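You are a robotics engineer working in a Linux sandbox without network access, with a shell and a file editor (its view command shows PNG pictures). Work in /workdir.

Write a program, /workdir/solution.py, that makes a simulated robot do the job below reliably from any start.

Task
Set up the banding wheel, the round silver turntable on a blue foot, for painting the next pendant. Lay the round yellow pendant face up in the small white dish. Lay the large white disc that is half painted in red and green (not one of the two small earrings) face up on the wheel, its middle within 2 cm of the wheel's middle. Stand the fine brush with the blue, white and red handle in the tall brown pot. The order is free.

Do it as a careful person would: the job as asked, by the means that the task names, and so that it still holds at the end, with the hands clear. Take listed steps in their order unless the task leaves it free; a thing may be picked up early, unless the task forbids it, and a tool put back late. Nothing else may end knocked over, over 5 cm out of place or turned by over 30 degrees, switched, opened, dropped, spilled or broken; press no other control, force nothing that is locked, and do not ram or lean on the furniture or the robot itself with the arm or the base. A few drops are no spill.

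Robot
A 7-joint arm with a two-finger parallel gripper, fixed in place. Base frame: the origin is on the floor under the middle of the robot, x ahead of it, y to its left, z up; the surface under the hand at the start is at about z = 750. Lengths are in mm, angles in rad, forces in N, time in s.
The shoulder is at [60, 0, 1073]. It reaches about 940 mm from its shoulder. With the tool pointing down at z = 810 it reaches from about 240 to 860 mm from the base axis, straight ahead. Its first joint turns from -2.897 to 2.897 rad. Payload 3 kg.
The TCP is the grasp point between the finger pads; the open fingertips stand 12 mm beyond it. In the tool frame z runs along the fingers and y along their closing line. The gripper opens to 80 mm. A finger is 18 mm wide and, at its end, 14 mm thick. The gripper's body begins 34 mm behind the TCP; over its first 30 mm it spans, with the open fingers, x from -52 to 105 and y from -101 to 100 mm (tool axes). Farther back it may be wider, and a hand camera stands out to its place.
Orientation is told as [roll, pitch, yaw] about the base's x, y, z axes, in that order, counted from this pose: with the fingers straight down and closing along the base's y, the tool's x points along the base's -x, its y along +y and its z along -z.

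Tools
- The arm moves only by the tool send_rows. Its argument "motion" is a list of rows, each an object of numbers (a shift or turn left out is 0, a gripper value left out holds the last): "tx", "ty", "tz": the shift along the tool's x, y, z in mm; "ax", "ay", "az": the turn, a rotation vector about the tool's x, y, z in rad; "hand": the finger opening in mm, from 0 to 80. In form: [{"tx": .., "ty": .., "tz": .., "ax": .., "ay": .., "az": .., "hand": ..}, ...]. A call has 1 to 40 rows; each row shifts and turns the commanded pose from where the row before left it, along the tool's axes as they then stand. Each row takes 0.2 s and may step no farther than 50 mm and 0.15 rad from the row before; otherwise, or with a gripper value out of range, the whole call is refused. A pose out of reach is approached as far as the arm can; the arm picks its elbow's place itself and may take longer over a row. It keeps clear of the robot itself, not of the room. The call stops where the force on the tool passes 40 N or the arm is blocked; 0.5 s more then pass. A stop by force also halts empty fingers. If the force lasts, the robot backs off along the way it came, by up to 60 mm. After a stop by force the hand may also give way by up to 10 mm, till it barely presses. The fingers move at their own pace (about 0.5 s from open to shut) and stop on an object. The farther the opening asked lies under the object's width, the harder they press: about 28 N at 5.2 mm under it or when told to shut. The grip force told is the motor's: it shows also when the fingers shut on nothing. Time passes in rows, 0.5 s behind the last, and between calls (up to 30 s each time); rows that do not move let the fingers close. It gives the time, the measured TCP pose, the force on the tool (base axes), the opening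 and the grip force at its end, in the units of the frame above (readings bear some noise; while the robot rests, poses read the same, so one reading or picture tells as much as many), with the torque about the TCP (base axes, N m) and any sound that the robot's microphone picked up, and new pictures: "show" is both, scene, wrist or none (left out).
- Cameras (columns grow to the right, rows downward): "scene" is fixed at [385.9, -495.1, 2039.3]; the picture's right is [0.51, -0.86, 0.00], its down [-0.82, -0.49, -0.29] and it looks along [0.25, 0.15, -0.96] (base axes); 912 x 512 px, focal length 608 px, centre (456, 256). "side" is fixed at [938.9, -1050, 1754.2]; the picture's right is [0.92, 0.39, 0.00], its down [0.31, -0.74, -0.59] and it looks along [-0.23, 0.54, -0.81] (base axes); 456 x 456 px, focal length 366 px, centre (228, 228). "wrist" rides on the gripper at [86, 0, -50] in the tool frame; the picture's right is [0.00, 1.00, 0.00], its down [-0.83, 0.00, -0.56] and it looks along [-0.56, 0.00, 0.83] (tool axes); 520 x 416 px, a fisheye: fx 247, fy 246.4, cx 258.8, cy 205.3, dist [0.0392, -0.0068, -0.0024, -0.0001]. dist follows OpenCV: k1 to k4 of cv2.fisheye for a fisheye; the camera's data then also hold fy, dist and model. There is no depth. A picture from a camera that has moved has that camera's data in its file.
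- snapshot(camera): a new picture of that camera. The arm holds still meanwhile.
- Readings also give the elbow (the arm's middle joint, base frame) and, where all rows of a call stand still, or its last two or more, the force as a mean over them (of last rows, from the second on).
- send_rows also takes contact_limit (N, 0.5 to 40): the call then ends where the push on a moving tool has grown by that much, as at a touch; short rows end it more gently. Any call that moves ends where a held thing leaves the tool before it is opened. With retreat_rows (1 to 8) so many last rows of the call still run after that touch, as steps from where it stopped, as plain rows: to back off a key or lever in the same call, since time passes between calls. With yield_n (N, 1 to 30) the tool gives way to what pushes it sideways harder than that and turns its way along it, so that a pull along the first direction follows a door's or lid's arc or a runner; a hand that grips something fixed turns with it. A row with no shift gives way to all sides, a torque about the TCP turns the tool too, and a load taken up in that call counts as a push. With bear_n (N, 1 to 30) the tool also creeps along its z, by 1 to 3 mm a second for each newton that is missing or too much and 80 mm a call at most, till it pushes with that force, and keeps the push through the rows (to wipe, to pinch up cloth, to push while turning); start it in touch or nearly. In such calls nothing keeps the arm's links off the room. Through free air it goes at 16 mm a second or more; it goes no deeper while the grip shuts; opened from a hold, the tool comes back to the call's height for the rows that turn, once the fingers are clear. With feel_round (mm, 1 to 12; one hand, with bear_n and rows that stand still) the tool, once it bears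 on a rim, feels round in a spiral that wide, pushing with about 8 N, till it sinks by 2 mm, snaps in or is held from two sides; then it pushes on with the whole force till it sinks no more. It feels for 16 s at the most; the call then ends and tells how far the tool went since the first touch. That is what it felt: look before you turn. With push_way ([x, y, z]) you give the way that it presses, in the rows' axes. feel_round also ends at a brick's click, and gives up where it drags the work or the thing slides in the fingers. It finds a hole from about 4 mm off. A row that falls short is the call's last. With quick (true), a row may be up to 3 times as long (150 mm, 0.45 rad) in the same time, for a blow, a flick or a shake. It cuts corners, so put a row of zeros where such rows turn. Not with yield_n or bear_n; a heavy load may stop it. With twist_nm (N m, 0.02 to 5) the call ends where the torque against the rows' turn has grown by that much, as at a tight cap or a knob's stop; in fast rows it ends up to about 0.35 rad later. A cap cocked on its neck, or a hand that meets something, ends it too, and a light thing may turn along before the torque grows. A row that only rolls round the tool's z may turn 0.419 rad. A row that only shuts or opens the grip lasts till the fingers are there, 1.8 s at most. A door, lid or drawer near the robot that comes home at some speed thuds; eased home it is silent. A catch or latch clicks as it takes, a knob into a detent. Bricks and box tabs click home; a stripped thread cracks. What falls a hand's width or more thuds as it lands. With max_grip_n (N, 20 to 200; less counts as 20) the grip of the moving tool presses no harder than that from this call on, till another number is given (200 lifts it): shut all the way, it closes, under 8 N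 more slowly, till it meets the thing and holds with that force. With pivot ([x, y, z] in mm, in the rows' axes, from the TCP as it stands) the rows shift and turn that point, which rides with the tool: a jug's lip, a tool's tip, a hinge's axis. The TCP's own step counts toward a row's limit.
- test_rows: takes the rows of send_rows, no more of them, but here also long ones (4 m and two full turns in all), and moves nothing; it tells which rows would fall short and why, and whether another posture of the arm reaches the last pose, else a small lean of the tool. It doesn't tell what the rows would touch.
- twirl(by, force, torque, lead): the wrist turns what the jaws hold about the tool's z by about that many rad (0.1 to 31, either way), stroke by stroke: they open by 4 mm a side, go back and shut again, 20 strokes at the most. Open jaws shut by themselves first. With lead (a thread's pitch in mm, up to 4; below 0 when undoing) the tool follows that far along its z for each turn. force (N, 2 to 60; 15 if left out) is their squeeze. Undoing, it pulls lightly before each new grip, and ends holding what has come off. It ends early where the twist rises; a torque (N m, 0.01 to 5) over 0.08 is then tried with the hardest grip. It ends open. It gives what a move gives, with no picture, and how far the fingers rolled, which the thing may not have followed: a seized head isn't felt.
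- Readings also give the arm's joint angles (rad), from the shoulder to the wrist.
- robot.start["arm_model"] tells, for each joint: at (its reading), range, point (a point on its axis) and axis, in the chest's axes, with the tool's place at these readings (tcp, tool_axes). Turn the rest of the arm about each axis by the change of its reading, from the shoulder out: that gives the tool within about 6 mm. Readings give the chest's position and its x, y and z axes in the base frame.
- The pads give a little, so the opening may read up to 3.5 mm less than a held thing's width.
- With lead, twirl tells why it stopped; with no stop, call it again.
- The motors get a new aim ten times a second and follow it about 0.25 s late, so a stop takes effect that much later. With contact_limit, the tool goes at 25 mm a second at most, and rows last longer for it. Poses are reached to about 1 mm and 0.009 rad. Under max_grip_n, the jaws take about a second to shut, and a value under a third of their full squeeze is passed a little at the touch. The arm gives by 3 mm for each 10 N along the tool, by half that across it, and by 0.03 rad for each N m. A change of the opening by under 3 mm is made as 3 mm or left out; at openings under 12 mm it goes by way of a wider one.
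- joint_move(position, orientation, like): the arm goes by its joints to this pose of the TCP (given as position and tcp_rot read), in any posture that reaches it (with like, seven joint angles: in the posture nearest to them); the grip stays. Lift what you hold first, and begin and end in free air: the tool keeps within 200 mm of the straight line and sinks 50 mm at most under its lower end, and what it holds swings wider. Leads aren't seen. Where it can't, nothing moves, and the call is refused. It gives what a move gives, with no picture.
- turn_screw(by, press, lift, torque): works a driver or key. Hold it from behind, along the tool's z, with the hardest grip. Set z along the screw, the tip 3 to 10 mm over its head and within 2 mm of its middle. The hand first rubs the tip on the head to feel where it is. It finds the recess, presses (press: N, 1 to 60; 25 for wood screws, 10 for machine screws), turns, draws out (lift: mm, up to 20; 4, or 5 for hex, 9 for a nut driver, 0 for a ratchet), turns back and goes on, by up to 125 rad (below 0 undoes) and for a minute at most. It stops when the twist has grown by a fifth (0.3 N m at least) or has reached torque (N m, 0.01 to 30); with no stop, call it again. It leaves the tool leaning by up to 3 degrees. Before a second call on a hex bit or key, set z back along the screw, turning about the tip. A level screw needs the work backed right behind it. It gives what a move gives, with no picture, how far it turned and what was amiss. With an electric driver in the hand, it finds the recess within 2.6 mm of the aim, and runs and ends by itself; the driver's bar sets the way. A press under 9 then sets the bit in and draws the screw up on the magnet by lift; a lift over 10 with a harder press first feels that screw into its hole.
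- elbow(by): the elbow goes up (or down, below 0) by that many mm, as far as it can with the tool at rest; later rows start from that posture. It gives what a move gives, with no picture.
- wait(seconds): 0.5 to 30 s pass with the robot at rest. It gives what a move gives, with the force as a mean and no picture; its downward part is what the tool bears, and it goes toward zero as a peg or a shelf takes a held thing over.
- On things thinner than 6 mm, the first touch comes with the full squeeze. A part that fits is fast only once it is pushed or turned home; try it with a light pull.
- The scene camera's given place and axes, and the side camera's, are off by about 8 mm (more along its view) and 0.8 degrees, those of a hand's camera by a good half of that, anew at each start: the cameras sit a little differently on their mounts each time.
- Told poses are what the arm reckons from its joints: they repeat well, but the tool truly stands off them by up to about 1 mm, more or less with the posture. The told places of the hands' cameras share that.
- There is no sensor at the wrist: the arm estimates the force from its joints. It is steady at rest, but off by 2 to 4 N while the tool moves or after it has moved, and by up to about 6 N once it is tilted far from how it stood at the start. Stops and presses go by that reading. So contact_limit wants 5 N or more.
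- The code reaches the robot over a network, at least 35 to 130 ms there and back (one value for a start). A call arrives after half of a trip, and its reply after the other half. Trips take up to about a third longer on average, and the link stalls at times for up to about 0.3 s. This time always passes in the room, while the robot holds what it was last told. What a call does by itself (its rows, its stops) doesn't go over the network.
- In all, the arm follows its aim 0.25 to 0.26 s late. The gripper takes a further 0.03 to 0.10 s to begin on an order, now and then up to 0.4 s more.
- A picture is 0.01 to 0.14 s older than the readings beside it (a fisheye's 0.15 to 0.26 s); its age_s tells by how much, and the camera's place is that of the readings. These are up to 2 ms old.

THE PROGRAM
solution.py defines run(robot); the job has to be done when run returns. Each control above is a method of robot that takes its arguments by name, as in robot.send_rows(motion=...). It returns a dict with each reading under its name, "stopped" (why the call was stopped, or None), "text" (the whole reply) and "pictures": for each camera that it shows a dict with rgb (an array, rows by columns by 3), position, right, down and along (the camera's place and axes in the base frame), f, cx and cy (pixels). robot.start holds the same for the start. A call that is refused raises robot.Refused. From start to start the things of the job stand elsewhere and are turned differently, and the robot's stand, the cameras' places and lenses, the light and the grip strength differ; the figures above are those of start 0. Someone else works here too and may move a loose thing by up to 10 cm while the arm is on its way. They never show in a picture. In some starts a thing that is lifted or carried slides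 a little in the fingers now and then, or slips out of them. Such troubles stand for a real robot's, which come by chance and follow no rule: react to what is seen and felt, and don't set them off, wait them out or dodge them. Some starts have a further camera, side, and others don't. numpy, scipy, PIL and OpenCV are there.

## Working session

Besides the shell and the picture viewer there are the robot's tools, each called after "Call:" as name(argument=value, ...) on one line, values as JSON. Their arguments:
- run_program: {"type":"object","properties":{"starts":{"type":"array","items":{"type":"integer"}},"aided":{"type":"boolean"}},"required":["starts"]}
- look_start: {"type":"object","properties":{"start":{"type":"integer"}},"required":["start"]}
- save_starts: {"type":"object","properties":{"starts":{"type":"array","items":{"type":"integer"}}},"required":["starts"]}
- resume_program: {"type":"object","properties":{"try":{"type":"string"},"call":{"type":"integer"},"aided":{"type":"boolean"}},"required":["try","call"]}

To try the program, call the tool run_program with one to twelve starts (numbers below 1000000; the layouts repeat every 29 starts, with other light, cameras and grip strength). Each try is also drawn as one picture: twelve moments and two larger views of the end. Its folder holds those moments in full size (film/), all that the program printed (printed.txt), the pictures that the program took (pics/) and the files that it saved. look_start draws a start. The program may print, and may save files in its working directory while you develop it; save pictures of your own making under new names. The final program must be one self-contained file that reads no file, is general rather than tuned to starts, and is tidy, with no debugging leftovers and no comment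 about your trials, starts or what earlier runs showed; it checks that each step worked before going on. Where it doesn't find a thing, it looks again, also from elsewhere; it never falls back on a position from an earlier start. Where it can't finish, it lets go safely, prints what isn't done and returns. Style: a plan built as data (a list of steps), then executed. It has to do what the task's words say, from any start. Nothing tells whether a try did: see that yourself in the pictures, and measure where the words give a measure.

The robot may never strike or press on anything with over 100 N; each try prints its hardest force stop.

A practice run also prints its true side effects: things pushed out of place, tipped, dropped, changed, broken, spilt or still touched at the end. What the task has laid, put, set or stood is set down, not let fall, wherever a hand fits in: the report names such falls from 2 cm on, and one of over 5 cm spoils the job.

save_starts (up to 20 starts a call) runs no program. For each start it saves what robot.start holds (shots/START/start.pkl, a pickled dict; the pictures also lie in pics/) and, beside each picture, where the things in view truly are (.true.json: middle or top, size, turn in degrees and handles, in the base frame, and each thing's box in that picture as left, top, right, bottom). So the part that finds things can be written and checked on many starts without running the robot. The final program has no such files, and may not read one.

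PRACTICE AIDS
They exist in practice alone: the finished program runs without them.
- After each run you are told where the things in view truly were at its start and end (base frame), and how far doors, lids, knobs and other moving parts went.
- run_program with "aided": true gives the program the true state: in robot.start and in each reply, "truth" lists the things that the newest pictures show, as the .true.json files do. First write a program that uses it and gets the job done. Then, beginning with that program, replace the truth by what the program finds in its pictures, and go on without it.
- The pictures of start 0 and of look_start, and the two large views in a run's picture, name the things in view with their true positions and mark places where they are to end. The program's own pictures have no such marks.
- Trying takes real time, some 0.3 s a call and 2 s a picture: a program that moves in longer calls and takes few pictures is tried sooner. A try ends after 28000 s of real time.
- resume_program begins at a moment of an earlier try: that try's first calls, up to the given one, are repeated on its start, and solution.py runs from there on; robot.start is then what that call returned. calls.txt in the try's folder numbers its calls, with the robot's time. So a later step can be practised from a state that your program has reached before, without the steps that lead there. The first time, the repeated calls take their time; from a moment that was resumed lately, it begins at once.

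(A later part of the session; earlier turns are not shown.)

```bash
cd /workdir; cat src/a_head.py src/c_pose.py src/f_arm.py src/g_bench.py
```

```text
"""Sets up the banding wheel for the next pendant.

The yellow pendant goes into the white dish, the half-painted disc onto the middle of the wheel, and the
fine brush, bristles up, into the brown pot. Lengths are in mm, angles in rad, positions in the base frame.
"""
from dataclasses import dataclass, replace
from functools import cached_property
from itertools import product
from typing import Callable

import cv2
import numpy as np
from scipy.optimize import least_squares
from scipy.spatial.transform import Rotation

TABLE = 750.0
SHOULDER = np.array([60.0, 0.0, 1073.0])
UP = np.array([0.0, 0.0, 1.0])
NIP = np.array([0.0, 0.0, 10.0])    # where the fingertips hold a thin thing, in the tool's frame


class Trouble(Exception):
    """Something did not go as expected; the step is begun anew."""


class Missing(Trouble):
    """A thing was searched for all over the table, in vain."""


# ---------------------------------------------------------------------------------------------- geometry

def heading(angle):
    """Level unit vector(s) at that angle from the base's x."""
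    angle = np.asarray(angle, float)
    return np.stack([np.cos(angle), np.sin(angle), np.zeros_like(angle)], -1)


def angle_of(vector):
    return float(np.arctan2(vector[1], vector[0]))


def wrap(angle, low=-np.pi):
    return (angle - low) % (2 * np.pi) + low


def at_height(point, z):
    return np.array([point[0], point[1], z], float)


def apart(a, b):
    """Level distance between two points."""
    return float(np.hypot(a[0] - b[0], a[1] - b[1]))


def bearing(point):
    """Direction of a point as seen from the shoulder."""
    return angle_of(point - SHOULDER)


@dataclass(frozen=True)
class Pose:
    """A pose of the tool. At yaw 0 the camera is on the robot's side of the hand; tilt above 0 raises it."""
    point: np.ndarray
    yaw: float
    tilt: float = 0.0
    roll: float = 0.0

    @property
    def angles(self):
        return np.array([self.yaw, self.tilt, self.roll])

    @cached_property
    def axes(self):
        return Rotation.from_euler("ZYX", [self.yaw, np.pi + self.tilt, self.roll]).as_matrix()

    def to_base(self, points):
        return self.point + np.asarray(points) @ self.axes.T

    def to_tool(self, points):
        return (points - self.point) @ self.axes

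    def shifted(self, shift):
        return Pose(self.point + shift, *self.angles)

    def raised_to(self, z):
        return self.shifted(UP * (z - self.point[2]))

    def toward(self, other, share):
        return Pose(self.point + share * (other.point - self.point),
                    *(self.angles + share * (other.angles - self.angles)))

    def drawn_in(self, reach):
        """This pose, moved toward the robot till it is no farther out than reach."""
        return self.shifted(-heading(bearing(self.point)) * max(0.0, apart(self.point, SHOULDER) - reach))

    def is_near(self, other):
        return np.linalg.norm(self.point - other.point) < 4 and np.abs(self.axes - other.axes).max() < 0.02

    @staticmethod
    def from_axes(point, axes):
        yaw, tilt, roll = Rotation.from_matrix(np.diag([-1.0, 1.0, -1.0]) @ axes).as_euler("ZYX")
        return Pose(np.array(point, float), -yaw, tilt, roll)


# ------------------------------------------------------------------------------------------------ the arm

def box_surface(xs, ys, zs):
    """Points about 9 mm apart on the faces of a box."""
    ticks = [np.linspace(low, high, int((high - low) / 9) + 2) for low, high in (xs, ys, zs)]
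    points = np.stack(np.meshgrid(*ticks), -1).reshape(-1, 3)
    return points[((points == points.min(0)) | (points == points.max(0))).any(1)]


HAND_BODY = np.vstack([box_surface((-32, 32), (-102, 102), (-106, -34)),
                       box_surface((-52, -32), (-22, 22), (-80, -34)),
                       box_surface((32, 105), (-18, 18), (-70, -34))])


def fingers(opening):
    one = np.vstack([box_surface((-9, 9), (opening / 2, opening / 2 + 14), (-6, 12)),
                     box_surface((-9, 9), (opening / 2, opening / 2 + 28), (-34, -14))])
    return np.vstack([one, one * [1, -1, 1]])


def wrist_at(pose):
    """The middle of the wrist: 207 mm behind the TCP and 88 mm off the tool's axis, toward the shoulder."""
    toward = pose.to_tool(SHOULDER)[:2]
    return pose.to_base([*(88 * toward / np.linalg.norm(toward)), -207])


def stretch(pose):
    return float(np.linalg.norm(wrist_at(pose) - SHOULDER))


def wrist_underside(pose):
    wrist = wrist_at(pose)
    return wrist - 54 * UP + level_grid(np.zeros(3), 75, 25).reshape(-1, 3) - 20 * heading(bearing(wrist))


class Slip(Trouble):
    def __init__(self, thing):
        super().__init__(f"the {thing.name} left the fingers")
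        self.thing = thing


class Arm:
    """Moves the tool through poses, and knows what the fingers hold."""

    def __init__(self, robot):
        self.robot = robot
        self.reading = robot.start
        self.load = None

    @property
    def pose(self):
        turn = Rotation.from_euler("xyz", self.reading["tcp_rot"]).as_matrix()
        pose = Pose.from_axes(self.reading["position"], turn @ np.diag([-1.0, 1.0, -1.0]))
        return Pose(pose.point, wrap(pose.yaw, bearing(pose.point) - 2.35), pose.tilt, pose.roll)

    @property
    def opening(self):
        return self.reading["width"]

    @property
    def is_twisted(self):
        """Whether the elbow has drifted far round to one side, which costs reach."""
        return abs(self.reading["joint angles"][2]) > 1.1

    def untwist(self):
        """Takes the posture that the arm began in; the tool has to be near where it began."""
        start = self.robot.start
        self.reading = self.robot.joint_move(position=list(start["position"]), orientation=list(start["tcp_rot"]),
                                             like=list(start["joint angles"]))

    def rows(self, goals, paces, turn_pace=0.1, ramp=()):
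        """Rows that lead through the goals, each at its pace in mm a row; ramp eases every start and stop."""
        rows, here = [], self.pose
        for goal, pace in zip(goals, np.broadcast_to(paces, len(goals))):
            span = max(np.linalg.norm(goal.point - here.point) / pace,
                       np.linalg.norm(goal.angles - here.angles) / turn_pace)
            steps = np.array([*ramp, *[1.0] * (int(max(0, span - 2 * sum(ramp))) + 1), *ramp[::-1]])
            for there in [here.toward(goal, share) for share in np.cumsum(steps) / steps.sum()]:
                turn = Rotation.from_matrix(here.axes.T @ there.axes).as_rotvec()
                rows.append(dict(zip(("tx", "ty", "tz", "ax", "ay", "az"),
                                     map(float, [*here.to_tool(there.point), *turn]))))
                here = there
        return rows

    def can_follow(self, *goals):
        return "every row is in reach" in self.robot.test_rows(motion=self.rows(goals, 120, 0.35))

    def send(self, rows, **options):
        """Runs the rows; tells whether they ran to their end."""
        self.reading = self.robot.send_rows(motion=rows, **options)
        if self.load and not self.grips(self.load):
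            lost, self.load = self.load, None
            raise Slip(lost)
        return not self.reading["stopped"]

    def grips(self, thing):
        narrowest, widest = thing.grip_widths
        return narrowest < self.opening < widest

    def move(self, *goals):
        """Goes through the goals in free air."""
        rows = self.rows(goals, *((25, 0.1) if self.load else (40, 0.13)), ramp=(0.25, 0.6))
        for first in range(0, len(rows), 40):
            if not self.send(rows[first:first + 40]):
                raise Trouble(f"the arm stopped: {self.reading['stopped']}")

    def lower(self, pose, beyond=0.0):
        """Feels its way down to the pose, and so much beyond; returns how far above the pose it came to rest.

        The force reading jumps when a move begins, so an early touch counts once it is felt twice at one height.
        """
        gap = np.inf
        for _ in range(6):
            near = [pose.shifted(6 * UP)] if beyond and self.pose.point[2] > pose.point[2] + 8 else []
            rows = self.rows([*near, pose.shifted(-beyond * UP)], [*[5.0] * len(near), 1.5 if beyond else 5.0])
            arrived = self.send(rows[:40], contact_limit=6) and len(rows) <= 40
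            before, gap = gap, self.pose.point[2] - pose.point[2]
            if arrived or gap < 1.5 or before - gap < 1.5:
                break
        if arrived and gap + beyond > 1.5:
            self.send(self.rows([self.pose.shifted((gap + beyond) * UP)], 5.0))    # takes the pressure off
        return gap

    def set_fingers(self, opening):
        self.load = None
        if abs(opening - self.opening) > 2:
            self.send([{"hand": float(opening)}])

    def grip(self, thing):
        self.send([{"hand": thing.grip_widths[1] + 4}, {"hand": 0.0}, {}])
        if not self.grips(thing):
            width = self.opening
            self.set_fingers(thing.opening)
            raise Trouble(f"the fingers closed to {width:.0f} mm, which is not the {thing.name}")
        self.load = thing

    def picture(self):
        self.send([{}], show="wrist")
        return self.reading["pictures"]["wrist"]


# ----------------------------------------------------------------------------------- looking and getting about

WHEEL_TOP = TABLE + WHEEL.height
HOLDERS = (WHEEL, DISH, POT)
# The two bends of each way that a load may take, as (share of the straight way, shift to its left).
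BENDS = np.array([[(first, one), (second, other)] for first, second in ((0.05, 0.5), (0.2, 0.8), (0.5, 0.95))
                  for one, other in product(range(-240, 241, 30), repeat=2) if one * other >= 0])


class Whereabouts(dict):
    """The latest sighting of each thing."""

    def __missing__(self, thing):
        raise Missing(f"the {thing.name} has not been found")


class Bench:
    """What is known of the things on the table, and the ways to look for them and to move above them."""

    def __init__(self, robot):
        self.robot, self.arm = robot, Arm(robot)
        self.home = self.arm.pose
        self.overviews = {name: View(picture) for name, picture in robot.start["pictures"].items() if name != "wrist"}
        self.mount_error = np.zeros(6)
        self.view = None
        self.chart = Chart()
        self.known = Whereabouts()
        self.skyline = TABLE + POT.height
        self.hang = 0.0
        self.failed_grasps = []
        self.fallen = set()

    def clear_height(self, pose):
        """The height at which the hand, turned like this, passes over everything, even if the brush swings down."""
        depth = -(np.vstack([HAND_BODY, fingers(80)]) @ pose.axes[2]).min()
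        return self.skyline + 20 + max(depth, self.hang if self.arm.load is BRUSH else 0.0)

    def route(self, begin, end):
        """The way to carry a load that keeps best to bare table: its cost, and the shares and shifts of its bends."""
        left = heading(angle_of(end - begin) + np.pi / 2)
        shifts = BENDS[..., 1:] * left
        corners = np.insert(begin + BENDS[..., :1] * (end - begin) + shifts, [0, 2], [begin, end], axis=1)
        track = np.linspace(corners[:, :-1], corners[:, 1:], 10)
        reach = np.linalg.norm((track - SHOULDER)[..., :2], axis=-1)
        risk = 6 * self.chart.at(track) + np.maximum(360 - reach, 0) + np.maximum(reach - 700, 0) / 10
        for holder in HOLDERS:
            if holder in self.known and apart(begin, self.known[holder].centre) > holder.radius:
                gap = np.linalg.norm((track - self.known[holder].centre)[..., :2], axis=-1) - holder.radius
                risk += np.maximum(55 - gap, 0) / 8
        costs = (np.linalg.norm(np.diff(corners, axis=1), axis=-1) / 100 * (1 + risk.mean(0))).sum(1)
        best = np.argmin(costs + 0.3 * shifts.any(-1).sum(1))
        return costs[best], zip(BENDS[best, :, 0], shifts[best])

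    def detour(self, begin, end):
        if not self.arm.load or apart(begin.point, end.point) < 150:
            return []
        _, bends = self.route(begin.point, end.point)
        return [begin.toward(end, share).shifted(shift) for share, shift in bends]

    def way_to(self, goal):
        """Up, and across to the goal or to where it is safe above it; far out, the hand comes in to turn."""
        here, shares = self.arm.pose, np.linspace(0, 1, 9)
        height = max(self.clear_height(here.toward(goal, share)) for share in shares)
        begin, end = (pose.raised_to(max(height, pose.point[2])) for pose in (here, goal))
        way = [begin] if here.point[2] < height - 3 else []
        if max(stretch(begin.toward(end, share)) for share in shares) > max(695, stretch(begin), stretch(end)) + 1:
            inner = begin.drawn_in(570), end.drawn_in(570)
            return [*way, inner[0], *self.detour(*inner), inner[1], end]
        return [*way, *self.detour(begin, end), end]

    def travel(self, goal):
        way = self.way_to(goal)
        if not way[-1].is_near(self.arm.pose):
            self.arm.move(*way)

    def straighten(self):
        if self.arm.is_twisted and not self.arm.load:
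            self.travel(self.home)
            self.arm.untwist()

    def look(self):
        """Takes a picture from the wrist, and keeps track of the wheel, the dish and the pot if they are near."""
        self.view = View(self.arm.picture(), self.arm.pose, self.arm.opening, self.mount_error, self.arm.load)
        if not self.arm.load:
            self.chart.add(self.view)
        for holder in HOLDERS:
            if holder in self.known and apart(self.view.origin, self.known[holder].centre) < 250:
                self.spot(self.view, holder, self.known[holder].centre)
        return self.view

    def look_at(self, place, turn=0.0):
        """Looks down on a place from a little nearer the robot, with the hand turned by so much."""
        way = bearing(place)
        height = max(895, place[2] + 100, self.clear_height(Pose(place, way)))
        reach = apart(place, SHOULDER) - 0.4 * (height - place[2] - 90)
        self.travel(Pose(at_height(SHOULDER + heading(way) * np.clip(reach, 330, 750), height), way + turn))
        return self.look()

    def ground(self, point):
        on_wheel = WHEEL in self.known and apart(point, self.known[WHEEL].centre) < WHEEL.radius
        return WHEEL_TOP if on_wheel else TABLE

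    def find_lying(self, view, thing, around, half):
        return [sighting for level in (TABLE, WHEEL_TOP)
                for sighting in thing.find(view, at_height(around, level + thing.height), half)
                if self.ground(sighting.centre) == level]

    def find_fallen(self, view, thing, around, half):
        """Sightings of a pendant that has come to lie face down, or to lean on something."""
        backs, leaning = self.find_lying(view, thing.back, around, half), find_leaning(view, thing, around, half)
        return [*(replace(each, face_up=False) for each in backs if each.quality > 0.8),
                *(each for each in leaning if np.linalg.norm(each.tip) > 0.1)]

    def spot(self, view, thing, around, half=130):
        """Finds the thing near a place in a wrist view and notes where it is; None if it is not there."""
        if thing in HOLDERS:
            found = thing.find(view, at_height(around, TABLE + thing.height), half)
        else:
            found = self.find_lying(view, thing, around, half)
        if thing in self.fallen and not any(sighting.quality > 0.9 for sighting in found):
            found += self.find_fallen(view, thing, around, half)
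        if not found:
            return None
        self.known[thing] = max(found, key=lambda sighting: sighting.quality)
        return self.known[thing]

    def hints(self, thing):
        """Places where the fixed cameras seem to show the thing."""
        for looks in [thing, thing.back] if thing in self.fallen else [thing]:
            for view in self.overviews.values():
                found = looks.find(view, at_height(SHOULDER + [450, 0, 0], TABLE + thing.height), 750)
                yield from [each.centre for each in found if 300 < apart(each.centre, SHOULDER) < 900][:2]

    def places_to_look(self, thing):
        """Where it was last; where the fixed cameras show it, with the arm here and there; then everywhere."""
        if thing in self.known:
            yield self.known[thing].centre
        else:
            yield from self.hints(thing)
        for arm_aside in (False, True):
            if arm_aside:
                self.travel(self.home)
            self.overviews = {name: View(self.robot.snapshot(camera=name)["pictures"][name]) for name in self.overviews}
            yield from self.hints(thing)
        for reach, angles in ((640, np.linspace(-1.0, 1.2, 7)), (420, np.linspace(1.2, -1.0, 5))):
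            yield from (at_height(SHOULDER + reach * heading(angle), TABLE + 100) for angle in angles)

    def views_of(self, thing):
        """Locates the thing, and gives that view of it and then, as they are asked for, two from other sides."""
        centre = self.locate(thing).centre
        yield self.view
        yield from (self.look_at(centre, turn) for turn in (-1.3, 1.4))

    def locate(self, thing):
        """Searches for the thing till the wrist camera has seen it from close above."""
        if not self.arm.load:
            self.arm.set_fingers(80)
        for place in self.places_to_look(thing):
            self.straighten()
            sighting = self.spot(self.look_at(place), thing, place, 240)
            if sighting and apart(sighting.centre, place) > 70:
                sighting = self.spot(self.look_at(sighting.centre), thing, sighting.centre)
            if sighting:
                return sighting
        raise Missing(f"the {thing.name} is nowhere to be seen")

    def survey(self, thing):
        """Looks at a lying thing from three sides; returns where it is and what stands around it."""
        views, sightings = [], []
        for view in self.views_of(thing):
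            views.append(view)
            sightings += filter(None, [self.spot(view, thing, self.known[thing].centre)])
            if sightings and sightings[0].centre[2] > WHEEL_TOP:
                return sightings[0], None
        centres = np.array([sighting.centre for sighting in sightings])
        if not sightings or np.ptp(centres, axis=0).max() > 9:
            raise Trouble(f"the {thing.name} has moved")
        mean = self.known[thing] = replace(max(sightings, key=lambda each: each.quality), centre=centres.mean(0))
        return mean, Clutter(views, thing.footprint(mean, 5))

    def room_for(self, points, but=None):
        """The least distance from these points to the wheel, the dish and the pot."""
        room = np.inf
        for holder in HOLDERS:
            if holder in self.known and holder is not but:
                centre = self.known[holder].centre
                aside = np.linalg.norm(points[:, :2] - centre[:2], axis=1) - holder.radius
                room = min(room, np.hypot(np.maximum(aside, 0), np.maximum(points[:, 2] - centre[2], 0)).min())
        return room

    def rate(self, pose, opening, clutter=None, touching=None):
        """The cost of a pose for being far out or close to other things; infinite if it cannot be taken."""
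        if stretch(pose) > 719:
            return np.inf
        body, tips = pose.to_base(HAND_BODY), pose.to_base(fingers(opening + 4))
        room = min(self.room_for(np.vstack([body, wrist_underside(pose)])), self.room_for(tips, but=touching),
                   body[:, 2].min() - TABLE)
        if room < 5:
            return np.inf
        cost = (np.maximum([(stretch(pose) - 675) / 12, (stretch(pose) - 706) / 2, (30 - room) / 6], 0) ** 2).sum()
        cost += 8 * sum(apart(pose.point, failed.point) < 10 and abs(np.sin(pose.yaw - failed.yaw)) < 0.4
                        for failed in self.failed_grasps)
        for points, weight in ((tips, 1.5), (body - 4 * UP, 0.3)):
            low = points[points[:, 2] < TABLE + 42]
            if clutter and len(low):
                cost += weight * clutter.at(np.maximum(low, [-np.inf, -np.inf, TABLE + 2])).sum()
        return cost

    def choose(self, options, what):
        """The cheapest of the (cost, pose, ...) options that the arm can get to."""
        for option in sorted((option for option in options if option[0] < np.inf), key=lambda o: o[0])[:25]:
            if self.arm.can_follow(*self.way_to(option[1]), option[1]):
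                return option[1:]
        raise Trouble(f"the hand cannot get at {what}")
```

```bash
cd /workdir; cat src/b_vision.py src/e_clutter.py
```

```text
# ----------------------------------------------------------------------------------------------- pictures

class View:
    """A picture with its camera. A wrist picture also knows the hand and its load, which hide part of it."""

    def __init__(self, picture, tool=None, opening=80.0, mount_error=np.zeros(6), load=None):
        self.picture, self.tool, self.opening, self.load = picture, tool, opening, load
        self.origin = np.array(picture["position"], float)
        self.axes = np.array([picture["right"], picture["down"], picture["along"]], float).T
        if tool is not None:
            self.origin = self.origin + tool.axes @ mount_error[:3]
            self.axes = Rotation.from_rotvec(tool.axes @ mount_error[3:]).as_matrix() @ self.axes
        self.focus = np.array([picture["f"], picture.get("fy", picture["f"])])
        self.centre = np.array([picture["cx"], picture["cy"]])
        self.fisheye = picture.get("model") == "fisheye"

    @cached_property
    def rgb(self):
        """The picture with its colour cast taken out and its middling grey at 100."""
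        rgb = self.picture["rgb"].astype(np.float32)
        plain = rgb[::4, ::4].reshape(-1, 3)
        return rgb * (100 / np.median(plain[plain.sum(1) > 45], 0))

    def bend(self, angle):
        return angle * np.polyval([*self.picture["dist"][::-1], 1.0], angle ** 2)

    def project(self, points):
        local = (points - self.origin) @ self.axes
        across, depth = local[..., :2], local[..., 2:]
        if not self.fisheye:
            return self.centre + self.focus * across / np.maximum(depth, 1.0)
        off = np.linalg.norm(across, axis=-1, keepdims=True) + 1e-9
        return self.centre + self.focus * self.bend(np.minimum(np.arctan2(off, depth), 1.5)) * across / off

    def on_level(self, pixels, z):
        """Where the rays through these pixels meet the level z."""
        across = (pixels - self.centre) / self.focus
        if self.fisheye:
            off = np.linalg.norm(across, axis=-1, keepdims=True) + 1e-9
            angles = np.linspace(0, 1.4, 300)
            across = across / off * np.tan(np.interp(off, self.bend(angles), angles))
        rays = across @ self.axes[:, :2].T + self.axes[:, 2]
        return self.origin + rays * (z - self.origin[2]) / rays[..., 2:]

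    def sample(self, points, image=None):
        pixels = self.project(points).astype(np.float32)
        grid = pixels.reshape(-1, pixels.shape[-2], 2)
        values = cv2.remap(self.rgb if image is None else image, grid, None, cv2.INTER_LINEAR,
                           borderMode=cv2.BORDER_REPLICATE)
        return values.reshape(points.shape[:-1] + values.shape[2:])

    def sees(self, points):
        """Which points lie in the picture and are not hidden by the hand."""
        pixels = self.project(points)
        seen = ((pixels > 2) & (pixels < np.array(self.picture["rgb"].shape[1::-1]) - 3)).all(-1)
        if self.tool is None:
            return seen
        seen &= np.linalg.norm((pixels - self.centre) / self.focus, axis=-1) < 1.08
        eye = self.tool.to_tool(self.origin)
        rays = self.tool.to_tool(points) - eye
        for x in (10.0, -10.0):
            crossing = eye + rays * (x - eye[0]) / np.minimum(rays[..., :1], -1e-3)
            beyond_pad, z = np.abs(crossing[..., 1]) - self.opening / 2, crossing[..., 2]
            seen &= ~((z < 15) & (beyond_pad > np.where(z < -6, 2 - z / 2, -2)) & (beyond_pad < 32))
        if isinstance(self.load, Round):
            crossing = eye + rays * (NIP[2] - eye[2]) / np.maximum(rays[..., 2:], 1e-3)
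            seen &= np.linalg.norm(crossing[..., :2], axis=-1) > self.load.radius + 6
        return seen & ~behind_gripper(rays)


def behind_gripper(rays):
    """Which rays from the wrist camera (in the tool's axes) end on the gripper's body."""
    return rays[..., 2] < -0.29 * rays[..., 0]


def level_grid(centre, half, step):
    """A square of points on the level of centre, indexed [x, y]."""
    offsets = np.arange(-half, half + step / 2, step)
    return centre + np.stack([*np.meshgrid(offsets, offsets, indexing="ij"), np.zeros((len(offsets),) * 2)], -1)


def tint(rgb, strong, weak):
    """By what share the weakest of the strong channels stands over the strongest of the weak ones."""
    return (rgb[..., strong].min(-1) - rgb[..., weak].max(-1)) / (rgb.max(-1) + 25)


def red(rgb):
    return tint(rgb, [0], [1, 2])


def green(rgb):
    return tint(rgb, [1], [0, 2])


def blue(rgb):
    return tint(rgb, [2], [0])


def yellow(rgb):
    return tint(rgb, [0, 1], [2])


def light(rgb):
    return 0.5 * np.log((rgb.max(-1) + 25) / 125)


def pink(rgb):
    return rgb @ [0.5, -1.0, 0.5] / (rgb.max(-1) + 25)


def off_grey(rgb):
    """How far a colour is toward green or pink, which neither the wood nor a tint of the light makes."""
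    return np.abs(pink(rgb))


def painted(rgb):
    """White or coloured paint, as against the dark table and the bluish silver of the wheel."""
    return light(rgb) - 0.7 * np.maximum(blue(rgb), 0) + 1.5 * off_grey(rgb)


def tan(rgb):
    """Bare light wood, as of the blanks and of the pendants' backs."""
    return light(rgb) - blue(rgb)


def pale(rgb):
    """White or silver; against the brown table it comes out somewhat blue."""
    return (light(rgb) > 0) & (off_grey(rgb) < 0.1) & (blue(rgb) > -0.12) & (blue(rgb) < 0.48)


# ------------------------------------------------------------------------------------------- round things

@dataclass(frozen=True)
class Round:
    """A round thing: its size, what sets it off against its ground, and a test of the colours on its top."""
    name: str
    radius: float
    height: float
    stands_out: Callable
    looks_right: Callable
    wall: float = 0.0
    foot_radius: float = 0.0
    size_slack: float = 0.09

    @property
    def back(self):
        """A pendant lying face down, which only its size tells from the blanks."""
        return replace(self, stands_out=tan, looks_right=is_bare, size_slack=0.015)

    @property
    def opening(self):
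        return min(80.0, 2 * self.radius + 18)

    @property
    def grip_widths(self):
        return 2 * self.radius - 4.5, 2 * self.radius + 2

    def footprint(self, sighting, margin):
        return sighting.centre + (self.radius + margin) * AROUND

    def find(self, view, around, half):
        return find_round(view, self, around, half)


def is_wheel(rgb, ring):
    return np.mean(pale(rgb[ring > 0.5])) > 0.6


def is_dish(rgb, ring):
    return np.mean(pale(rgb[ring > 0.75])) > 0.6


def is_pot(rgb, ring):
    wall = rgb[ring > 0.8]
    return (np.median(red(wall)) > 0.17 and np.median(yellow(wall)) > 0.02
            and np.percentile(light(rgb), 15) < -0.1)


def is_pendant(rgb, ring):
    return np.mean((yellow(rgb) > 0.38) & (np.abs(tint(rgb, [0], [1])) < 0.25)) > 0.7


def is_disc(rgb, ring):
    white = np.median(rgb.reshape(-1, 3), 0)
    paint = rgb * (200 / white)
    return pale(white) and 0.04 < np.mean(red(paint) > 0.2) < 0.3 and 0.015 < np.mean(green(paint) > 0.05) < 0.3


def is_bare(rgb, ring):
    return np.mean((yellow(rgb) > 0.04) & (yellow(rgb) < 0.3) & (off_grey(rgb) < 0.1) & (tan(rgb) > 0.15)) > 0.85


WHEEL = Round("banding wheel", 75.0, 54.0, light, is_wheel, size_slack=0.17)
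DISH = Round("white dish", 44.0, 26.0, light, is_dish)
POT = Round("brown pot", 36.0, 95.0, red, is_pot, wall=95.0, foot_radius=33.0)
PENDANT = Round("yellow pendant", 28.0, 3.0, yellow, is_pendant)
DISC = Round("half-painted disc", 33.0, 3.0, painted, is_disc)
FLOOR = 4.0    # height of the floor inside the dish and the pot
LEVEL = (0.0, 0.0, 0.0)    # the tip, as a rotation vector, of a thing that lies flat
AROUND = heading(np.linspace(0, 2 * np.pi, 72, endpoint=False))


@dataclass
class Sighting:
    """Where a thing was seen: the middle of its top (or of the brush), and how well the picture fitted."""
    centre: np.ndarray
    quality: float
    edge: np.ndarray = None
    along: np.ndarray = None
    face_up: bool = True
    tip: tuple = LEVEL


def outline(view, thing, centre, spokes):
    """The thing's silhouette, drawn in the plane of its top: one point for each spoke."""
    rim = centre + thing.radius * spokes
    if not thing.wall:
        return rim
    drop = view.origin[2] - centre[2]
    foot = centre - thing.wall * UP + thing.foot_radius * spokes
    foot = view.origin + (foot - view.origin) * drop / (drop + thing.wall)
    return np.where((((foot - rim) * spokes).sum(1) > 0)[:, None], foot, rim)


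def fit_round(view, thing, centre, tip=LEVEL):
    """Fits the thing's silhouette to the edges in the picture, starting from centre."""
    blur = max(1.0, np.linalg.norm(centre - view.origin) / view.focus[0])
    plane, swell = Rotation.from_rotvec(tip), 0.0
    spokes = plane.apply(AROUND)
    for reach in (8.0, 5.0, 3.0):
        offsets = np.arange(-reach - 2 * blur, reach + 2 * blur, blur / 3)
        line = outline(view, thing, centre, spokes)
        points = line[:, None] + spokes[:, None] * (offsets + swell)[:, None]
        profile = cv2.GaussianBlur(thing.stands_out(view.sample(points)), (7, 1), 1.2)
        fall = profile[:, :-6] - profile[:, 6:]
        place = offsets[3:-3][fall.argmax(1)] + swell
        seen = view.sees(points[:, [0, -1]]).all(1)
        sharp = seen & (fall.max(1) > 0.05)
        if sharp.sum() < 20:
            return None
        model = np.c_[AROUND[:, :2], np.ones(len(AROUND))]
        shift = least_squares(lambda s: [*(model[sharp] @ s - place[sharp]), *[0.15 * s[2]] * 20],
                              [0, 0, swell], loss="cauchy", f_scale=0.6 * blur).x
        centre, swell = centre + plane.apply([*shift[:2], 0]), shift[2]
    fits = sharp & (np.abs(model @ shift - place) < 0.5 + 0.7 * blur)
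    rings = np.sqrt(np.linspace(0.02, 0.85, 14))
    top = centre + spokes[:, None] * (rings * (thing.radius + swell))[:, None]
    top_seen = view.sees(top)
    if (abs(swell) > thing.size_slack * thing.radius + 0.5 * blur or fits.sum() < max(26, 0.6 * seen.sum())
            or top_seen[:, -1].sum() < 8
            or not thing.looks_right(view.sample(top)[top_seen], np.broadcast_to(rings, top.shape[:2])[top_seen])):
        return None
    quality = fits.mean() - abs(swell) / thing.radius
    return Sighting(centre, quality, edge=view.project((line + spokes * place[:, None])[fits]), tip=tip)


def find_round(view, thing, around, half):
    """All sightings of the thing within half of around, which lies on the level of its top; the best first."""
    step = 2.0 if half < 250 else 3.0
    grid = level_grid(around, half + thing.radius, step)
    score = cv2.GaussianBlur(thing.stands_out(view.sample(grid)), (0, 0), 0.7)
    score[~view.sees(grid)] = np.nan
    pad = int(thing.radius / step) + 6
    score = np.pad(score, pad, constant_values=np.nan)

    def shifted(offset):
        i, j = pad + np.rint(offset[:2] / step).astype(int)
        return score[i:i + grid.shape[0], j:j + grid.shape[1]]

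    gap = 3 + 0.04 * thing.radius
    votes = sum(np.nan_to_num(np.clip(shifted(way * (thing.radius - gap)) - shifted(way * (thing.radius + gap)),
                                      -0.05, 0.12)) for way in AROUND[::2]) / (36 * 0.12)
    votes = cv2.GaussianBlur(votes, (0, 0), 1.0)
    found = []
    for _ in range(12):
        peak = np.unravel_index(votes.argmax(), votes.shape)
        if votes[peak] < 0.25:
            break
        found.append(fit_round(view, thing, grid[peak]))
        votes[np.linalg.norm(grid - grid[peak], axis=-1) < 0.7 * thing.radius] = 0
    return sorted(filter(None, found), key=lambda sighting: -sighting.quality)


def fit_leaning(view, thing, seed):
    """Fits a pendant, seen about in line with seed, that has one edge on the table and leans on something."""
    image = cv2.GaussianBlur(thing.stands_out(view.rgb), (0, 0), 0.8)
    middle, tip = seed, np.zeros(3)
    for step, count in ((1.0, 4), (0.5, 2), (0.25, 2), (0.12, 2)):
        square = level_grid(np.zeros(3), count * step, step).reshape(-1, 3)
        middles, tips = middle + 3 * square, tip + 0.22 * square
        heights = TABLE + thing.height + thing.radius * np.sin(np.linalg.norm(tips, axis=1))
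        shares = (heights - view.origin[2]) / (seed[2] - view.origin[2])
        centres = view.origin + shares[:, None, None] * (middles - view.origin)
        spokes = np.einsum("tij,sj->tsi", Rotation.from_rotvec(tips).as_matrix(), AROUND[::2])
        inside, outside = (view.sample(centres[:, :, None] + (thing.radius + side * (1 + 2 * step)) * spokes[:, None],
                                       image) for side in (-1, 1))
        contrast = np.clip(inside - outside, -0.05, 0.35).sum(-1)
        best_tip, best_middle = np.unravel_index(contrast.argmax(), contrast.shape)
        middle, tip, centre = middles[best_middle], tips[best_tip], centres[best_tip, best_middle]
    return fit_round(view, thing, centre, tip)


def find_leaning(view, thing, around, half):
    """All sightings of the leaning pendant within half of around."""
    grid = level_grid(at_height(around, TABLE + 12), half, 3.0)
    score = thing.stands_out(view.sample(grid))
    blobs = (cv2.GaussianBlur(score, (0, 0), 5) - cv2.GaussianBlur(score, (0, 0), 10)) * view.sees(grid)
    found = []
    for _ in range(6):
        seed = grid[np.unravel_index(blobs.argmax(), blobs.shape)]
        found.append(fit_leaning(view, thing, seed))
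        blobs[np.linalg.norm(grid - seed, axis=-1) < 0.7 * thing.radius] = 0
    return list(filter(None, found))


def rim_is_there(view, thing, centre):
    """Whether what a close view shows of a pale rim is where it should be."""
    across = centre + AROUND[:, None] * (thing.radius + np.array([-4.0, -2.5, -1.0, 0.5, 8.0]))[:, None]
    shade = light(view.sample(across))[view.sees(across).all(1)]
    return len(shade) < 5 or np.mean(shade[:, :-1].max(1) - shade[:, -1] > 0.05) > 0.55


def pot_is_there(view, centre):
    """Whether what shows of the pot's mouth past the fingers is brown or dark."""
    mouth = centre + AROUND[:, None] * np.arange(9, 31, 3)[:, None]
    rgb = view.sample(mouth)[view.sees(mouth) & (np.abs(view.tool.to_tool(mouth)[..., 1]) > 6)]
    return len(rgb) < 5 or np.mean((red(rgb) > 0.2) | (light(rgb) < -0.4)) > 0.7


def fit_mount(views, edges, centre):
    """The wrist camera's mounting error that makes the wheel's edge one and the same circle in all views."""
    def misfit(unknown):
        middle = centre + [*unknown[6:], 0]
        off = [np.linalg.norm(View(view.picture, view.tool, mount_error=unknown[:6]).on_level(edge, centre[2])
                              - middle, axis=1) - WHEEL.radius for view, edge in zip(views, edges)]
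        return np.concatenate([*off, unknown[:3] / 10, unknown[3:6] / 0.01])

    fit = least_squares(misfit, np.zeros(8), loss="soft_l1", x_scale=[1, 1, 1, 0.01, 0.01, 0.01, 1, 1])
    return fit.x[:6], centre + [*fit.x[6:], 0], float(np.sqrt(np.mean(fit.fun[:-6] ** 2)))


# ------------------------------------------------------------------------------------------------ clutter

def covered(view):
    """1 at the pixels that show something else than bare table."""
    rgb = cv2.GaussianBlur(view.rgb, (0, 0), 1.0)
    dark_line = cv2.dilate(cv2.morphologyEx(light(rgb), cv2.MORPH_BLACKHAT, np.ones((13, 13))), np.ones((5, 5)))
    mask = ((off_grey(rgb) > 0.06) | (np.abs(blue(rgb)) > 0.3) | (light(rgb) > 0.2) | (tan(rgb) > 0.24)
            | (dark_line > 0.1))
    return cv2.morphologyEx(mask.astype(np.float32), cv2.MORPH_CLOSE, np.ones((5, 5)))


class Clutter:
    """Where something stands around a thing: at the points through which no view sees bare table."""

    def __init__(self, views, without):
        self.views = views
        self.masks = [cv2.fillConvexPoly(covered(view), cv2.convexHull(np.int32(np.rint(view.project(without)))), 0)
                      for view in views]

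    def at(self, points):
        """1 where a point is taken or was not seen, 0 where it is free."""
        return np.min([np.where(view.sees(points), view.sample(points, mask), 1.0)
                       for view, mask in zip(self.views, self.masks)], 0)


class Chart:
    """How crowded each part of the table is, from 0 to 1, by the sharp edges in the wrist views so far."""
    STEP = 5.0
    GRID = level_grid(at_height(SHOULDER, TABLE + 2), 1100, STEP)

    def __init__(self):
        self.seen, self.taken, self.crowding = np.zeros((3, *self.GRID.shape[:2]))

    def add(self, view):
        rgb = cv2.GaussianBlur(view.rgb, (0, 0), 1.0)
        edges = np.maximum(*(cv2.morphologyEx(shade, cv2.MORPH_GRADIENT, np.ones((5, 5)))
                             for shade in (light(rgb), 2 * pink(rgb))))
        near = np.linalg.norm(self.GRID - view.origin, axis=-1) < 380
        points = self.GRID[near]
        weight = view.sees(points) * (200 / np.linalg.norm(points - view.origin, axis=1)) ** 3
        self.seen[near] += weight
        self.taken[near] += weight * view.sample(points, np.float32(edges > 0.14))
        share = np.where(self.seen > 0, self.taken > 0.4 * self.seen, 0.04)
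        self.crowding = np.minimum(cv2.GaussianBlur(share, (0, 0), 25 / self.STEP) / 0.12, 1.0)

    def at(self, points):
        cells = np.rint((points - self.GRID[0, 0]) / self.STEP).astype(int)
        return self.crowding[cells[..., 0], cells[..., 1]]
```

```bash
cd /workdir; cat src/d_brush.py dev.py
```

```text
# ---------------------------------------------------------------------------------------------- the brush

@dataclass(frozen=True)
class Rod:
    """The brush. Places on it are counted from its middle toward the bristles."""
    name: str = "fine brush"
    half_length: float = 95.0
    height: float = 2.5
    opening: float = 17.0
    grip_widths: tuple = (1.8, 8.0)

    def footprint(self, sighting, margin):
        places, sides = np.meshgrid(np.linspace(-1, 1, 31) * (self.half_length + margin), [-margin, 0, margin])
        return (sighting.centre + np.outer(places, sighting.along) + np.outer(sides, np.cross(UP, sighting.along)))

    def find(self, view, around, half):
        return find_brush(view, around, half)


BRUSH = Rod()
RED_BAND, WHITE_BAND, BLUE_BAND = BANDS = (pink, -95, -47), (light, -47, 32), (blue, 32, 67)


def band_strip(view, band, centre, along, across):
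    """A band's colour at the places of it that the view shows (rows), at these offsets to its left (columns)."""
    colour, first, last = band
    places = np.arange(first + 3, last - 2, 1.0)
    middle = centre + places[:, None] * along
    seen = view.sees(middle)
    strip = cv2.blur(colour(view.sample(middle[:, None] + across[:, None] * np.cross(UP, along))), (1, 7))
    return places[seen], strip[seen]


def band_contrast(view, band, centre, along):
    """How well the band stands out as a thin line over most of its length; None if it is out of sight."""
    places, strip = band_strip(view, band, centre, along, np.arange(-7.0, 8.0))
    if len(places) < 12:
        return None
    return np.percentile(strip[:, 6:9].max(1) - np.maximum(strip[:, :3].min(1), strip[:, -3:].min(1)), 35)


def fit_brush(view, centre, along):
    """Fits the brush's line to its red and blue bands, and its place on that line to their ends."""
    across = np.arange(-12, 12.1, 0.5)
    for _ in range(3):
        marks = []
        for band in (RED_BAND, BLUE_BAND):
            places, strip = band_strip(view, band, centre, along, across)
            if len(places) < 12:
                return None
            profile = np.convolve(np.median(strip, 0), np.hanning(9), "same")
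            ridge = profile[14:-14] - np.maximum(profile[4:-24], profile[24:-4])
            marks.append((places.mean(), across[14:-14][ridge.argmax()]))
        slope, side = np.polyfit(*np.transpose(marks), 1)
        centre, along = centre + side * np.cross(UP, along), heading(angle_of(along) + slope)
        places = np.arange(-125, 100, 0.5)
        line = view.sample(centre + places[:, None] * along)
        shifts, match = np.arange(-20, 20, 0.5), 0
        for colour, first, last in (RED_BAND, BLUE_BAND):
            total = np.cumsum(colour(line))
            for end, sign in ((first, 1), (last, -1)):
                before, at, after = (np.interp(end + shifts + step, places, total) for step in (-8, 0, 8))
                match = match + sign * (after - 2 * at + before)
        centre = centre + shifts[match.argmax()] * along
    on_red, on_white, on_blue = (band_contrast(view, band, centre, along) or 0.0 for band in BANDS)
    quality = min(2 * on_red - 0.05, on_blue, 4 * on_white + 0.2)
    return Sighting(centre, quality, along=along) if quality > 0.07 else None


def find_brush(view, around, half):
    """All sightings of the lying brush within half of around; the best first."""
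    step = 1.5 if half < 250 else 2.0
    grid = level_grid(around, half + BRUSH.half_length, step)
    rgb, seen = view.sample(grid), view.sees(grid)
    wide = cv2.getStructuringElement(cv2.MORPH_ELLIPSE, (7, 7))
    thin = {colour: seen * np.minimum(cv2.morphologyEx(cv2.GaussianBlur(colour(rgb), (0, 0), 0.7),
                                                       cv2.MORPH_TOPHAT, wide), 0.15)
            for colour, _, _ in BANDS}
    seeds = np.argwhere((thin[blue] > 0.04) & (thin[blue] == cv2.dilate(thin[blue], np.ones((2, 2)))))
    seeds = seeds[np.argsort(-thin[blue][tuple(seeds.T)])[:3000]]
    if not len(seeds):
        return []
    ways = heading(np.radians(np.arange(0, 360, 1.5)))
    seed_place = np.mean(BLUE_BAND[1:])

    def strength(colour, first, last):
        cells = [(seeds[:, None] + ways[:, :2] * (place - seed_place) / step).astype(np.float32)
                 for place in np.linspace(first + 4, last - 4, 6)]
        values = [cv2.remap(thin[colour], cell[..., 1], cell[..., 0], cv2.INTER_LINEAR) for cell in cells]
        return (np.mean(values, 0) + np.min(values, 0)) / 2

    score = np.minimum(1.5 * strength(*RED_BAND), strength(*BLUE_BAND)) * (0.03 + strength(*WHITE_BAND))
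    found = []
    for _ in range(8):
        seed, way = np.unravel_index(score.argmax(), score.shape)
        found.append(fit_brush(view, grid[tuple(seeds[seed])] - seed_place * ways[way], ways[way]))
        score[np.linalg.norm(seeds - seeds[seed], axis=1) * step < 30] = 0
    return sorted(filter(None, found), key=lambda sighting: -sighting.quality)


class HeldBrush:
    """How the brush sits in the fingers: held near a place on it, with its bristles toward the camera.

    Its droop is the angle, from the tool's -x toward its z, at which the handle leaves the fingers. The brush can
    swing there, so each view adds to a belief over all droops, in which a change of droop has its price.
    """
    MARKS = ((*RED_BAND, 4), (*WHITE_BAND, 1), (*BLUE_BAND, 1), (lambda rgb: -pink(rgb), 84, 96, 1))
    SWING_PRICE = 40.0

    def __init__(self, place, droop):
        self.place = place
        self.droops = np.arange(droop, 1.5, 0.017)
        self.belief = -self.SWING_PRICE * (self.droops > droop)

    @property
    def droop(self):
        return self.droops[self.belief.argmax()]

    @property
    def end(self):
        """Where the end of the handle is, in the tool's frame."""
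        return NIP + (BRUSH.half_length + self.place) * np.array([-np.cos(self.droop), 0, np.sin(self.droop)])

    def watch(self, view):
        slides, places = np.arange(-24, 19, 3.0), np.arange(-95, 95.1, 2.5)
        to_bristles = np.stack([np.cos(self.droops), 0 * self.droops, -np.sin(self.droops)], -1)
        axis = NIP + to_bristles[:, None, None] * (places - self.place - slides[:, None])[..., None]
        pixels = view.project(view.tool.to_base(axis))
        weight = np.minimum(np.linalg.norm(np.gradient(pixels, axis=2), axis=-1), 4.0)
        weight *= ~behind_gripper(axis - view.tool.to_tool(view.origin))
        matches = []
        for aside in (-1.0, 0.0, 1.0):
            middle, left, right = (view.sample(view.tool.to_base(axis + [0, aside + y, 0])) for y in (0, -4.5, 4.5))
            match = -0.14 * (slides + 2) ** 2
            for colour, first, last, worth in self.MARKS:
                ridge = colour(middle) - np.maximum(colour(left), colour(right))
                evidence = (np.clip(ridge / 0.04, 0, 2.9) - 1) * weight
                match = match + worth * evidence[..., (places >= first) & (places < last)].sum(2)
            matches.append(match.max(1))
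        self.belief = np.maximum(self.belief, self.belief.max() - self.SWING_PRICE) + np.max(matches, 0)


def brush_stands_in(view, pot):
    """Whether the brush's white and blue bands show on some line from the pot's floor over its rim."""
    foot = at_height(pot, TABLE + FLOOR)[None, None] + 27 * AROUND[::2, None]
    along = pot + 28 * heading(np.linspace(0, 2 * np.pi, 144)) - foot
    along /= np.linalg.norm(along, axis=-1, keepdims=True)
    across = np.cross(along, pot - view.origin)
    across /= np.linalg.norm(across, axis=-1, keepdims=True) + 1e-9
    contrasts = []
    for colour, first, last in ((light, -10, WHITE_BAND[2]), BLUE_BAND):
        places = BRUSH.half_length + np.linspace(first + 6, last - 6, 6)
        line = foot[:, :, None] + along[:, :, None] * places[:, None]
        middle, left, right = (colour(view.sample(line + across[:, :, None] * side)) for side in (0, -6, 6))
        contrasts.append(np.median(middle - np.maximum(left, right), -1))
    return np.min(contrasts, 0).max() > 0.12




# ===== development logging
import pickle as _pk, time as _tm
_LOG=[]; _OUT=[]
def _log(*a): _OUT.append(' '.join(str(x) for x in a))
def _truth(arm):
    return {x['name']:x for x in (arm.reading.get('truth') or []) if isinstance(x,dict)}
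_send=Arm.send
def _send2(self,rows,**o):
    try: return _send(self,rows,**o)
    finally:
        r=self.reading;p=self.pose;self.n=getattr(self,'n',0)+1
        if 'show' not in o: _log('  t',r['t'],len(rows),'guard' if 'contact_limit' in o else '',np.round(p.point,1),np.round(np.degrees([p.yaw-bearing(p.point),p.tilt])),'w',r['width'],r['gripper_force'],'F',r['ft_force'],(r['stopped'] or '')[:60].replace('the force on the tool changed by as much','touch'),r.get('sound',''),'q3',r['joint angles'][2])
Arm.send=_send2
_look=Bench.look
def _look2(self):
    v=_look(self); _LOG.append(dict(picture=dict(v.picture,rgb=cv2.imencode('.png',v.picture['rgb'])[1]),tool=(v.tool.point,v.tool.yaw,v.tool.tilt,v.tool.roll),opening=v.opening,mount=self.mount_error,load=v.load and v.load.name,truth=_truth(self.arm),t=self.arm.reading['t']))
    _log('LOOK',len(_LOG)-1); return v
Bench.look=_look2
_spot=Bench.spot
def _spot2(self,view,thing,around,half=130):
    s=_spot(self,view,thing,around,half)
    if thing not in HOLDERS or half!=130 or (s and self.arm.load): _log(' spot',thing.name,s and (np.round(s.centre,1),round(float(s.quality),2),'' if s.face_up else 'BACK',np.round(s.tip,2) if np.any(s.tip) else ''))
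    return s
Bench.spot=_spot2
_choose=Bench.choose
def _choose2(self,options,what):
    options=list(options); r=_choose(self,options,what); c=[o[0] for o in options if o[1] is r[0]][0]
    _log('CHOOSE',what,'cost',round(c,1),'rank',sum(o[0]<c for o in options),np.round(r[0].point),np.round(np.degrees([r[0].yaw-bearing(r[0].point),r[0].tilt])),'stretch',round(stretch(r[0])),r[1] if len(r)>1 and isinstance(r[1],tuple) else ''); return r
Bench.choose=_choose2
def _wrapf(n):
    f=globals()[n]
    def g(*a):
        r=f(*a); _log(' '+n,np.round(float(r),3) if not isinstance(r,tuple) else [np.round(x,3) for x in r]); return r
    globals()[n]=g
for _n in ('rim_is_there','pot_is_there','brush_stands_in','fit_mount'): _wrapf(_n)
_watch=HeldBrush.watch
def _watch2(self,view):
    _watch(self,view); _log(' droop',round(float(self.droop),2))
HeldBrush.watch=_watch2
_print=print
def print(*a): _print(*a); _log('PRINT',*a)
_run=run
def run(robot):
    try: _run(robot)
    finally:
        open('log.txt','w').write('\n'.join(_OUT)); _pk.dump(_LOG,open('views.pkl','wb'))
```

```bash
cd /workdir; ls runs | tail -20; sed -n 1,70p runs/040_start127/log.txt | cut -c1-220
```

```text
038_start122
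038_start123
038_start124
038_start125
038_start126
039_start2
040_start127
040_start128
040_start129
040_start130
040_start131
040_start132
040_start133
040_start134
040_start135
040_start136
040_start137
040_start138
041_start127
042_start127
  t 3.0 11  [608.9 213.3 904.3] [-0.  0.] w 80.0 0.1 F [-0.6, 0.4, -0.5]   q3 0.11
LOOK 0
 spot banding wheel (array([637.3, 204.7, 804. ]), 0.99, '', '')
  t 7.0 13  [634.  203.1 948.3] [-74.  -0.] w 80.0 0.1 F [0.2, 0.8, 0.3]   q3 -0.08
LOOK 1
  t 13.2 24  [631.8 203.2 894.7] [80.  0.] w 80.0 0.0 F [0.5, 0.0, 0.6]   q3 0.312
LOOK 2
 fit_mount [array([ 2.289e+00,  6.941e+00,  6.920e-01,  5.000e-03,  1.000e-02,
       -7.000e-03]), array([630.035, 209.338, 804.   ]), np.float64(0.261)]
  t 18.8 19  [ 634.2 -227.3  894. ] [0. 0.] w 80.0 0.1 F [-0.2, 1.7, -0.8]   q3 -0.176
LOOK 3
 spot white dish (array([ 655.7, -236.1,  776. ]), 1.0, '', '')
  t 21.8 7  [ 510.4 -342.4  945. ] [-0.  0.] w 80.0 0.2 F [0.1, 0.6, -0.2]   q3 -0.323
LOOK 4
 spot brown pot (array([ 521.9, -345.4,  845. ]), 0.93, '', '')
  t 26.9 17  [575.5 213.6 896.8] [ 0. -0.] w 80.0 0.0 F [-1.2, -0.5, -1.2]   q3 0.168
LOOK 5
 spot yellow pendant (array([613.6, 184.4, 807. ]), 0.99, '', '')
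 spot yellow pendant (array([613.6, 184.4, 807. ]), 0.99, '', '')
CHOOSE the yellow pendant cost 0.7 rank 0 [614. 184. 816.] [-52.   0.] stretch 498 
  t 30.9 10  [613.7 184.1 877. ] [-51.   0.] w 80.0 0.1 F [-0.3, 0.4, -0.5]   q3 -0.002
  t 31.8 1  [613.7 184.1 877. ] [-51.   0.] w 74.0 0.0 F [-0.3, 0.5, -0.4]   q3 -0.002
  t 33.6 6 guard [613.9 184.3 850.7] [-51.   0.] w 74.0 0.0 F [0.1, 0.9, 0.3]   q3 -0.002
LOOK 6
 spot yellow pendant (array([614.5, 184.4, 807. ]), 0.99, '', '')
  t 38.0 13 guard [614.7 184.3 816.1] [-52.  -0.] w 74.0 0.0 F [-0.9, 0.8, 1.5] stopped in row 13: touch   q3 -0.005
  t 39.5 3  [613.6 184.  816.3] [-52.  -0.] w 54.8 22.7 F [-0.3, 0.3, 0.8]   q3 -0.005
CHOOSE the white dish cost 11.9 rank 0 [ 654. -236.  788.] [120.   0.] stretch 556 
  t 47.7 37  [ 639.9 -142.2  878.2] [112.   0.] w 54.8 23.1 F [0.0, -0.6, -0.6]   q3 0.248
PRINT Again (lay the yellow pendant in the dish): the yellow pendant left the fingers
  t 49.4 1  [ 640.  -141.9  877.8] [112.   0.] w 79.6 0.0 F [0.4, -0.3, -0.6]   q3 0.248
  t 53.5 18  [ 618.3 -136.2  895.5] [-0.  0.] w 79.6 0.1 F [-0.6, 0.6, -0.6]   q3 -0.059
LOOK 7
 spot yellow pendant (array([ 640.4, -138.8,  753. ]), 0.95, '', '')
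 spot yellow pendant (array([ 640.4, -138.8,  753. ]), 0.95, '', '')
  t 58.0 13  [ 620.9 -133.9  895.5] [-74.   0.] w 79.6 0.1 F [1.3, -0.5, -0.5]   q3 -0.251
LOOK 8
 spot yellow pendant (array([ 640.3, -138.4,  753. ]), 0.96, '', '')
  t 64.4 24  [ 620.2 -133.6  895.3] [80.  0.] w 79.6 0.0 F [0.3, 0.5, 0.1]   q3 0.141
LOOK 9
 spot yellow pendant (array([ 640.5, -138.8,  753. ]), 0.95, '', '')
CHOOSE the yellow pendant cost 2.1 rank 0 [ 639. -143.  764.] [86.  9.] stretch 521 
  t 67.4 5  [ 638.9 -142.9  877.7] [86.  9.] w 79.6 0.1 F [-0.4, 0.7, -0.9]   q3 0.077
  t 68.4 1  [ 638.9 -143.   877.8] [86.  9.] w 73.6 0.0 F [-0.4, 0.6, -1.0]   q3 0.077
  t 72.1 16 guard [ 639.6 -141.9  798.8] [86.  9.] w 73.6 0.1 F [-0.6, 0.5, -1.2]   q3 0.049
LOOK 10
 spot yellow pendant (array([ 640.5, -137.6,  753. ]), 0.97, '', '')
  t 76.3 13 guard [ 638.6 -143.5  763.3] [86.  8.] w 73.6 0.0 F [0.1, -0.7, 0.0] stopped in row 13: touch   q3 0.037
  t 77.8 3  [ 638.6 -143.5  763.2] [86.  8.] w 54.8 23.1 F [0.0, -0.3, -0.5]   q3 0.038
CHOOSE the white dish cost 4.8 rank 0 [ 657. -241.  790.] [121.   9.] stretch 547 
  t 81.1 14  [ 641.9 -145.6  877.9] [109.   9.] w 0.0 18.2 F [-0.5, 1.5, 1.4] stopped in row 13: the held thing left the tool; the command  q3 0.138
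PRINT Again (lay the yellow pendant in the dish): the yellow pendant left the fingers
  t 82.3 1  [ 641.7 -145.9  877.9] [109.   9.] w 79.6 0.0 F [-0.7, 1.6, 1.8]   q3 0.138
  t 86.2 17  [ 621.1 -140.6  895. ] [-0.  0.] w 79.6 0.1 F [-0.7, 0.0, 0.4]   q3 -0.075
LOOK 11
 spot yellow pendant (array([ 628.2, -139. ,  753. ]), 0.95, '', '')
 spot yellow pendant (array([ 628.3, -139.1,  753. ]), 0.95, '', '')
  t 90.7 13  [ 607.5 -133.2  895. ] [-74.  -0.] w 79.6 0.1 F [-0.3, 0.2, -0.3]   q3 -0.269
LOOK 12
 spot yellow pendant (array([ 628.2, -138.8,  753. ]), 0.96, '', '')
  t 97.0 24  [ 607.7 -133.2  894.9] [80.  0.] w 79.6 0.1 F [1.4, 1.4, -0.4]   q3 0.108
LOOK 13
 spot yellow pendant (array([ 628.6, -138.8,  753. ]), 0.95, '', '')
CHOOSE the yellow pendant cost 2.1 rank 0 [ 628. -143.  764.] [95.  9.] stretch 507 
  t 100.1 5  [ 628.  -144.2  878.2] [95.  8.] w 79.6 0.0 F [-1.3, 0.1, 0.5]   q3 0.07
  t 101.0 1  [ 628.1 -144.2  878.1] [95.  8.] w 73.6 0.1 F [-1.2, 0.1, 0.5]   q3 0.07
  t 104.8 16 guard [ 627.6 -142.6  798.8] [95.  9.] w 73.6 0.1 F [-0.1, 1.0, -0.6]   q3 0.031
LOOK 14
 spot yellow pendant (array([ 628. , -137.8,  753. ]), 0.96, '', '')
  t 108.9 13 guard [ 628.2 -143.7  763.2] [95.  9.] w 73.6 0.1 F [0.2, -0.6, 0.0] stopped in row 13: touch   q3 0.016
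```

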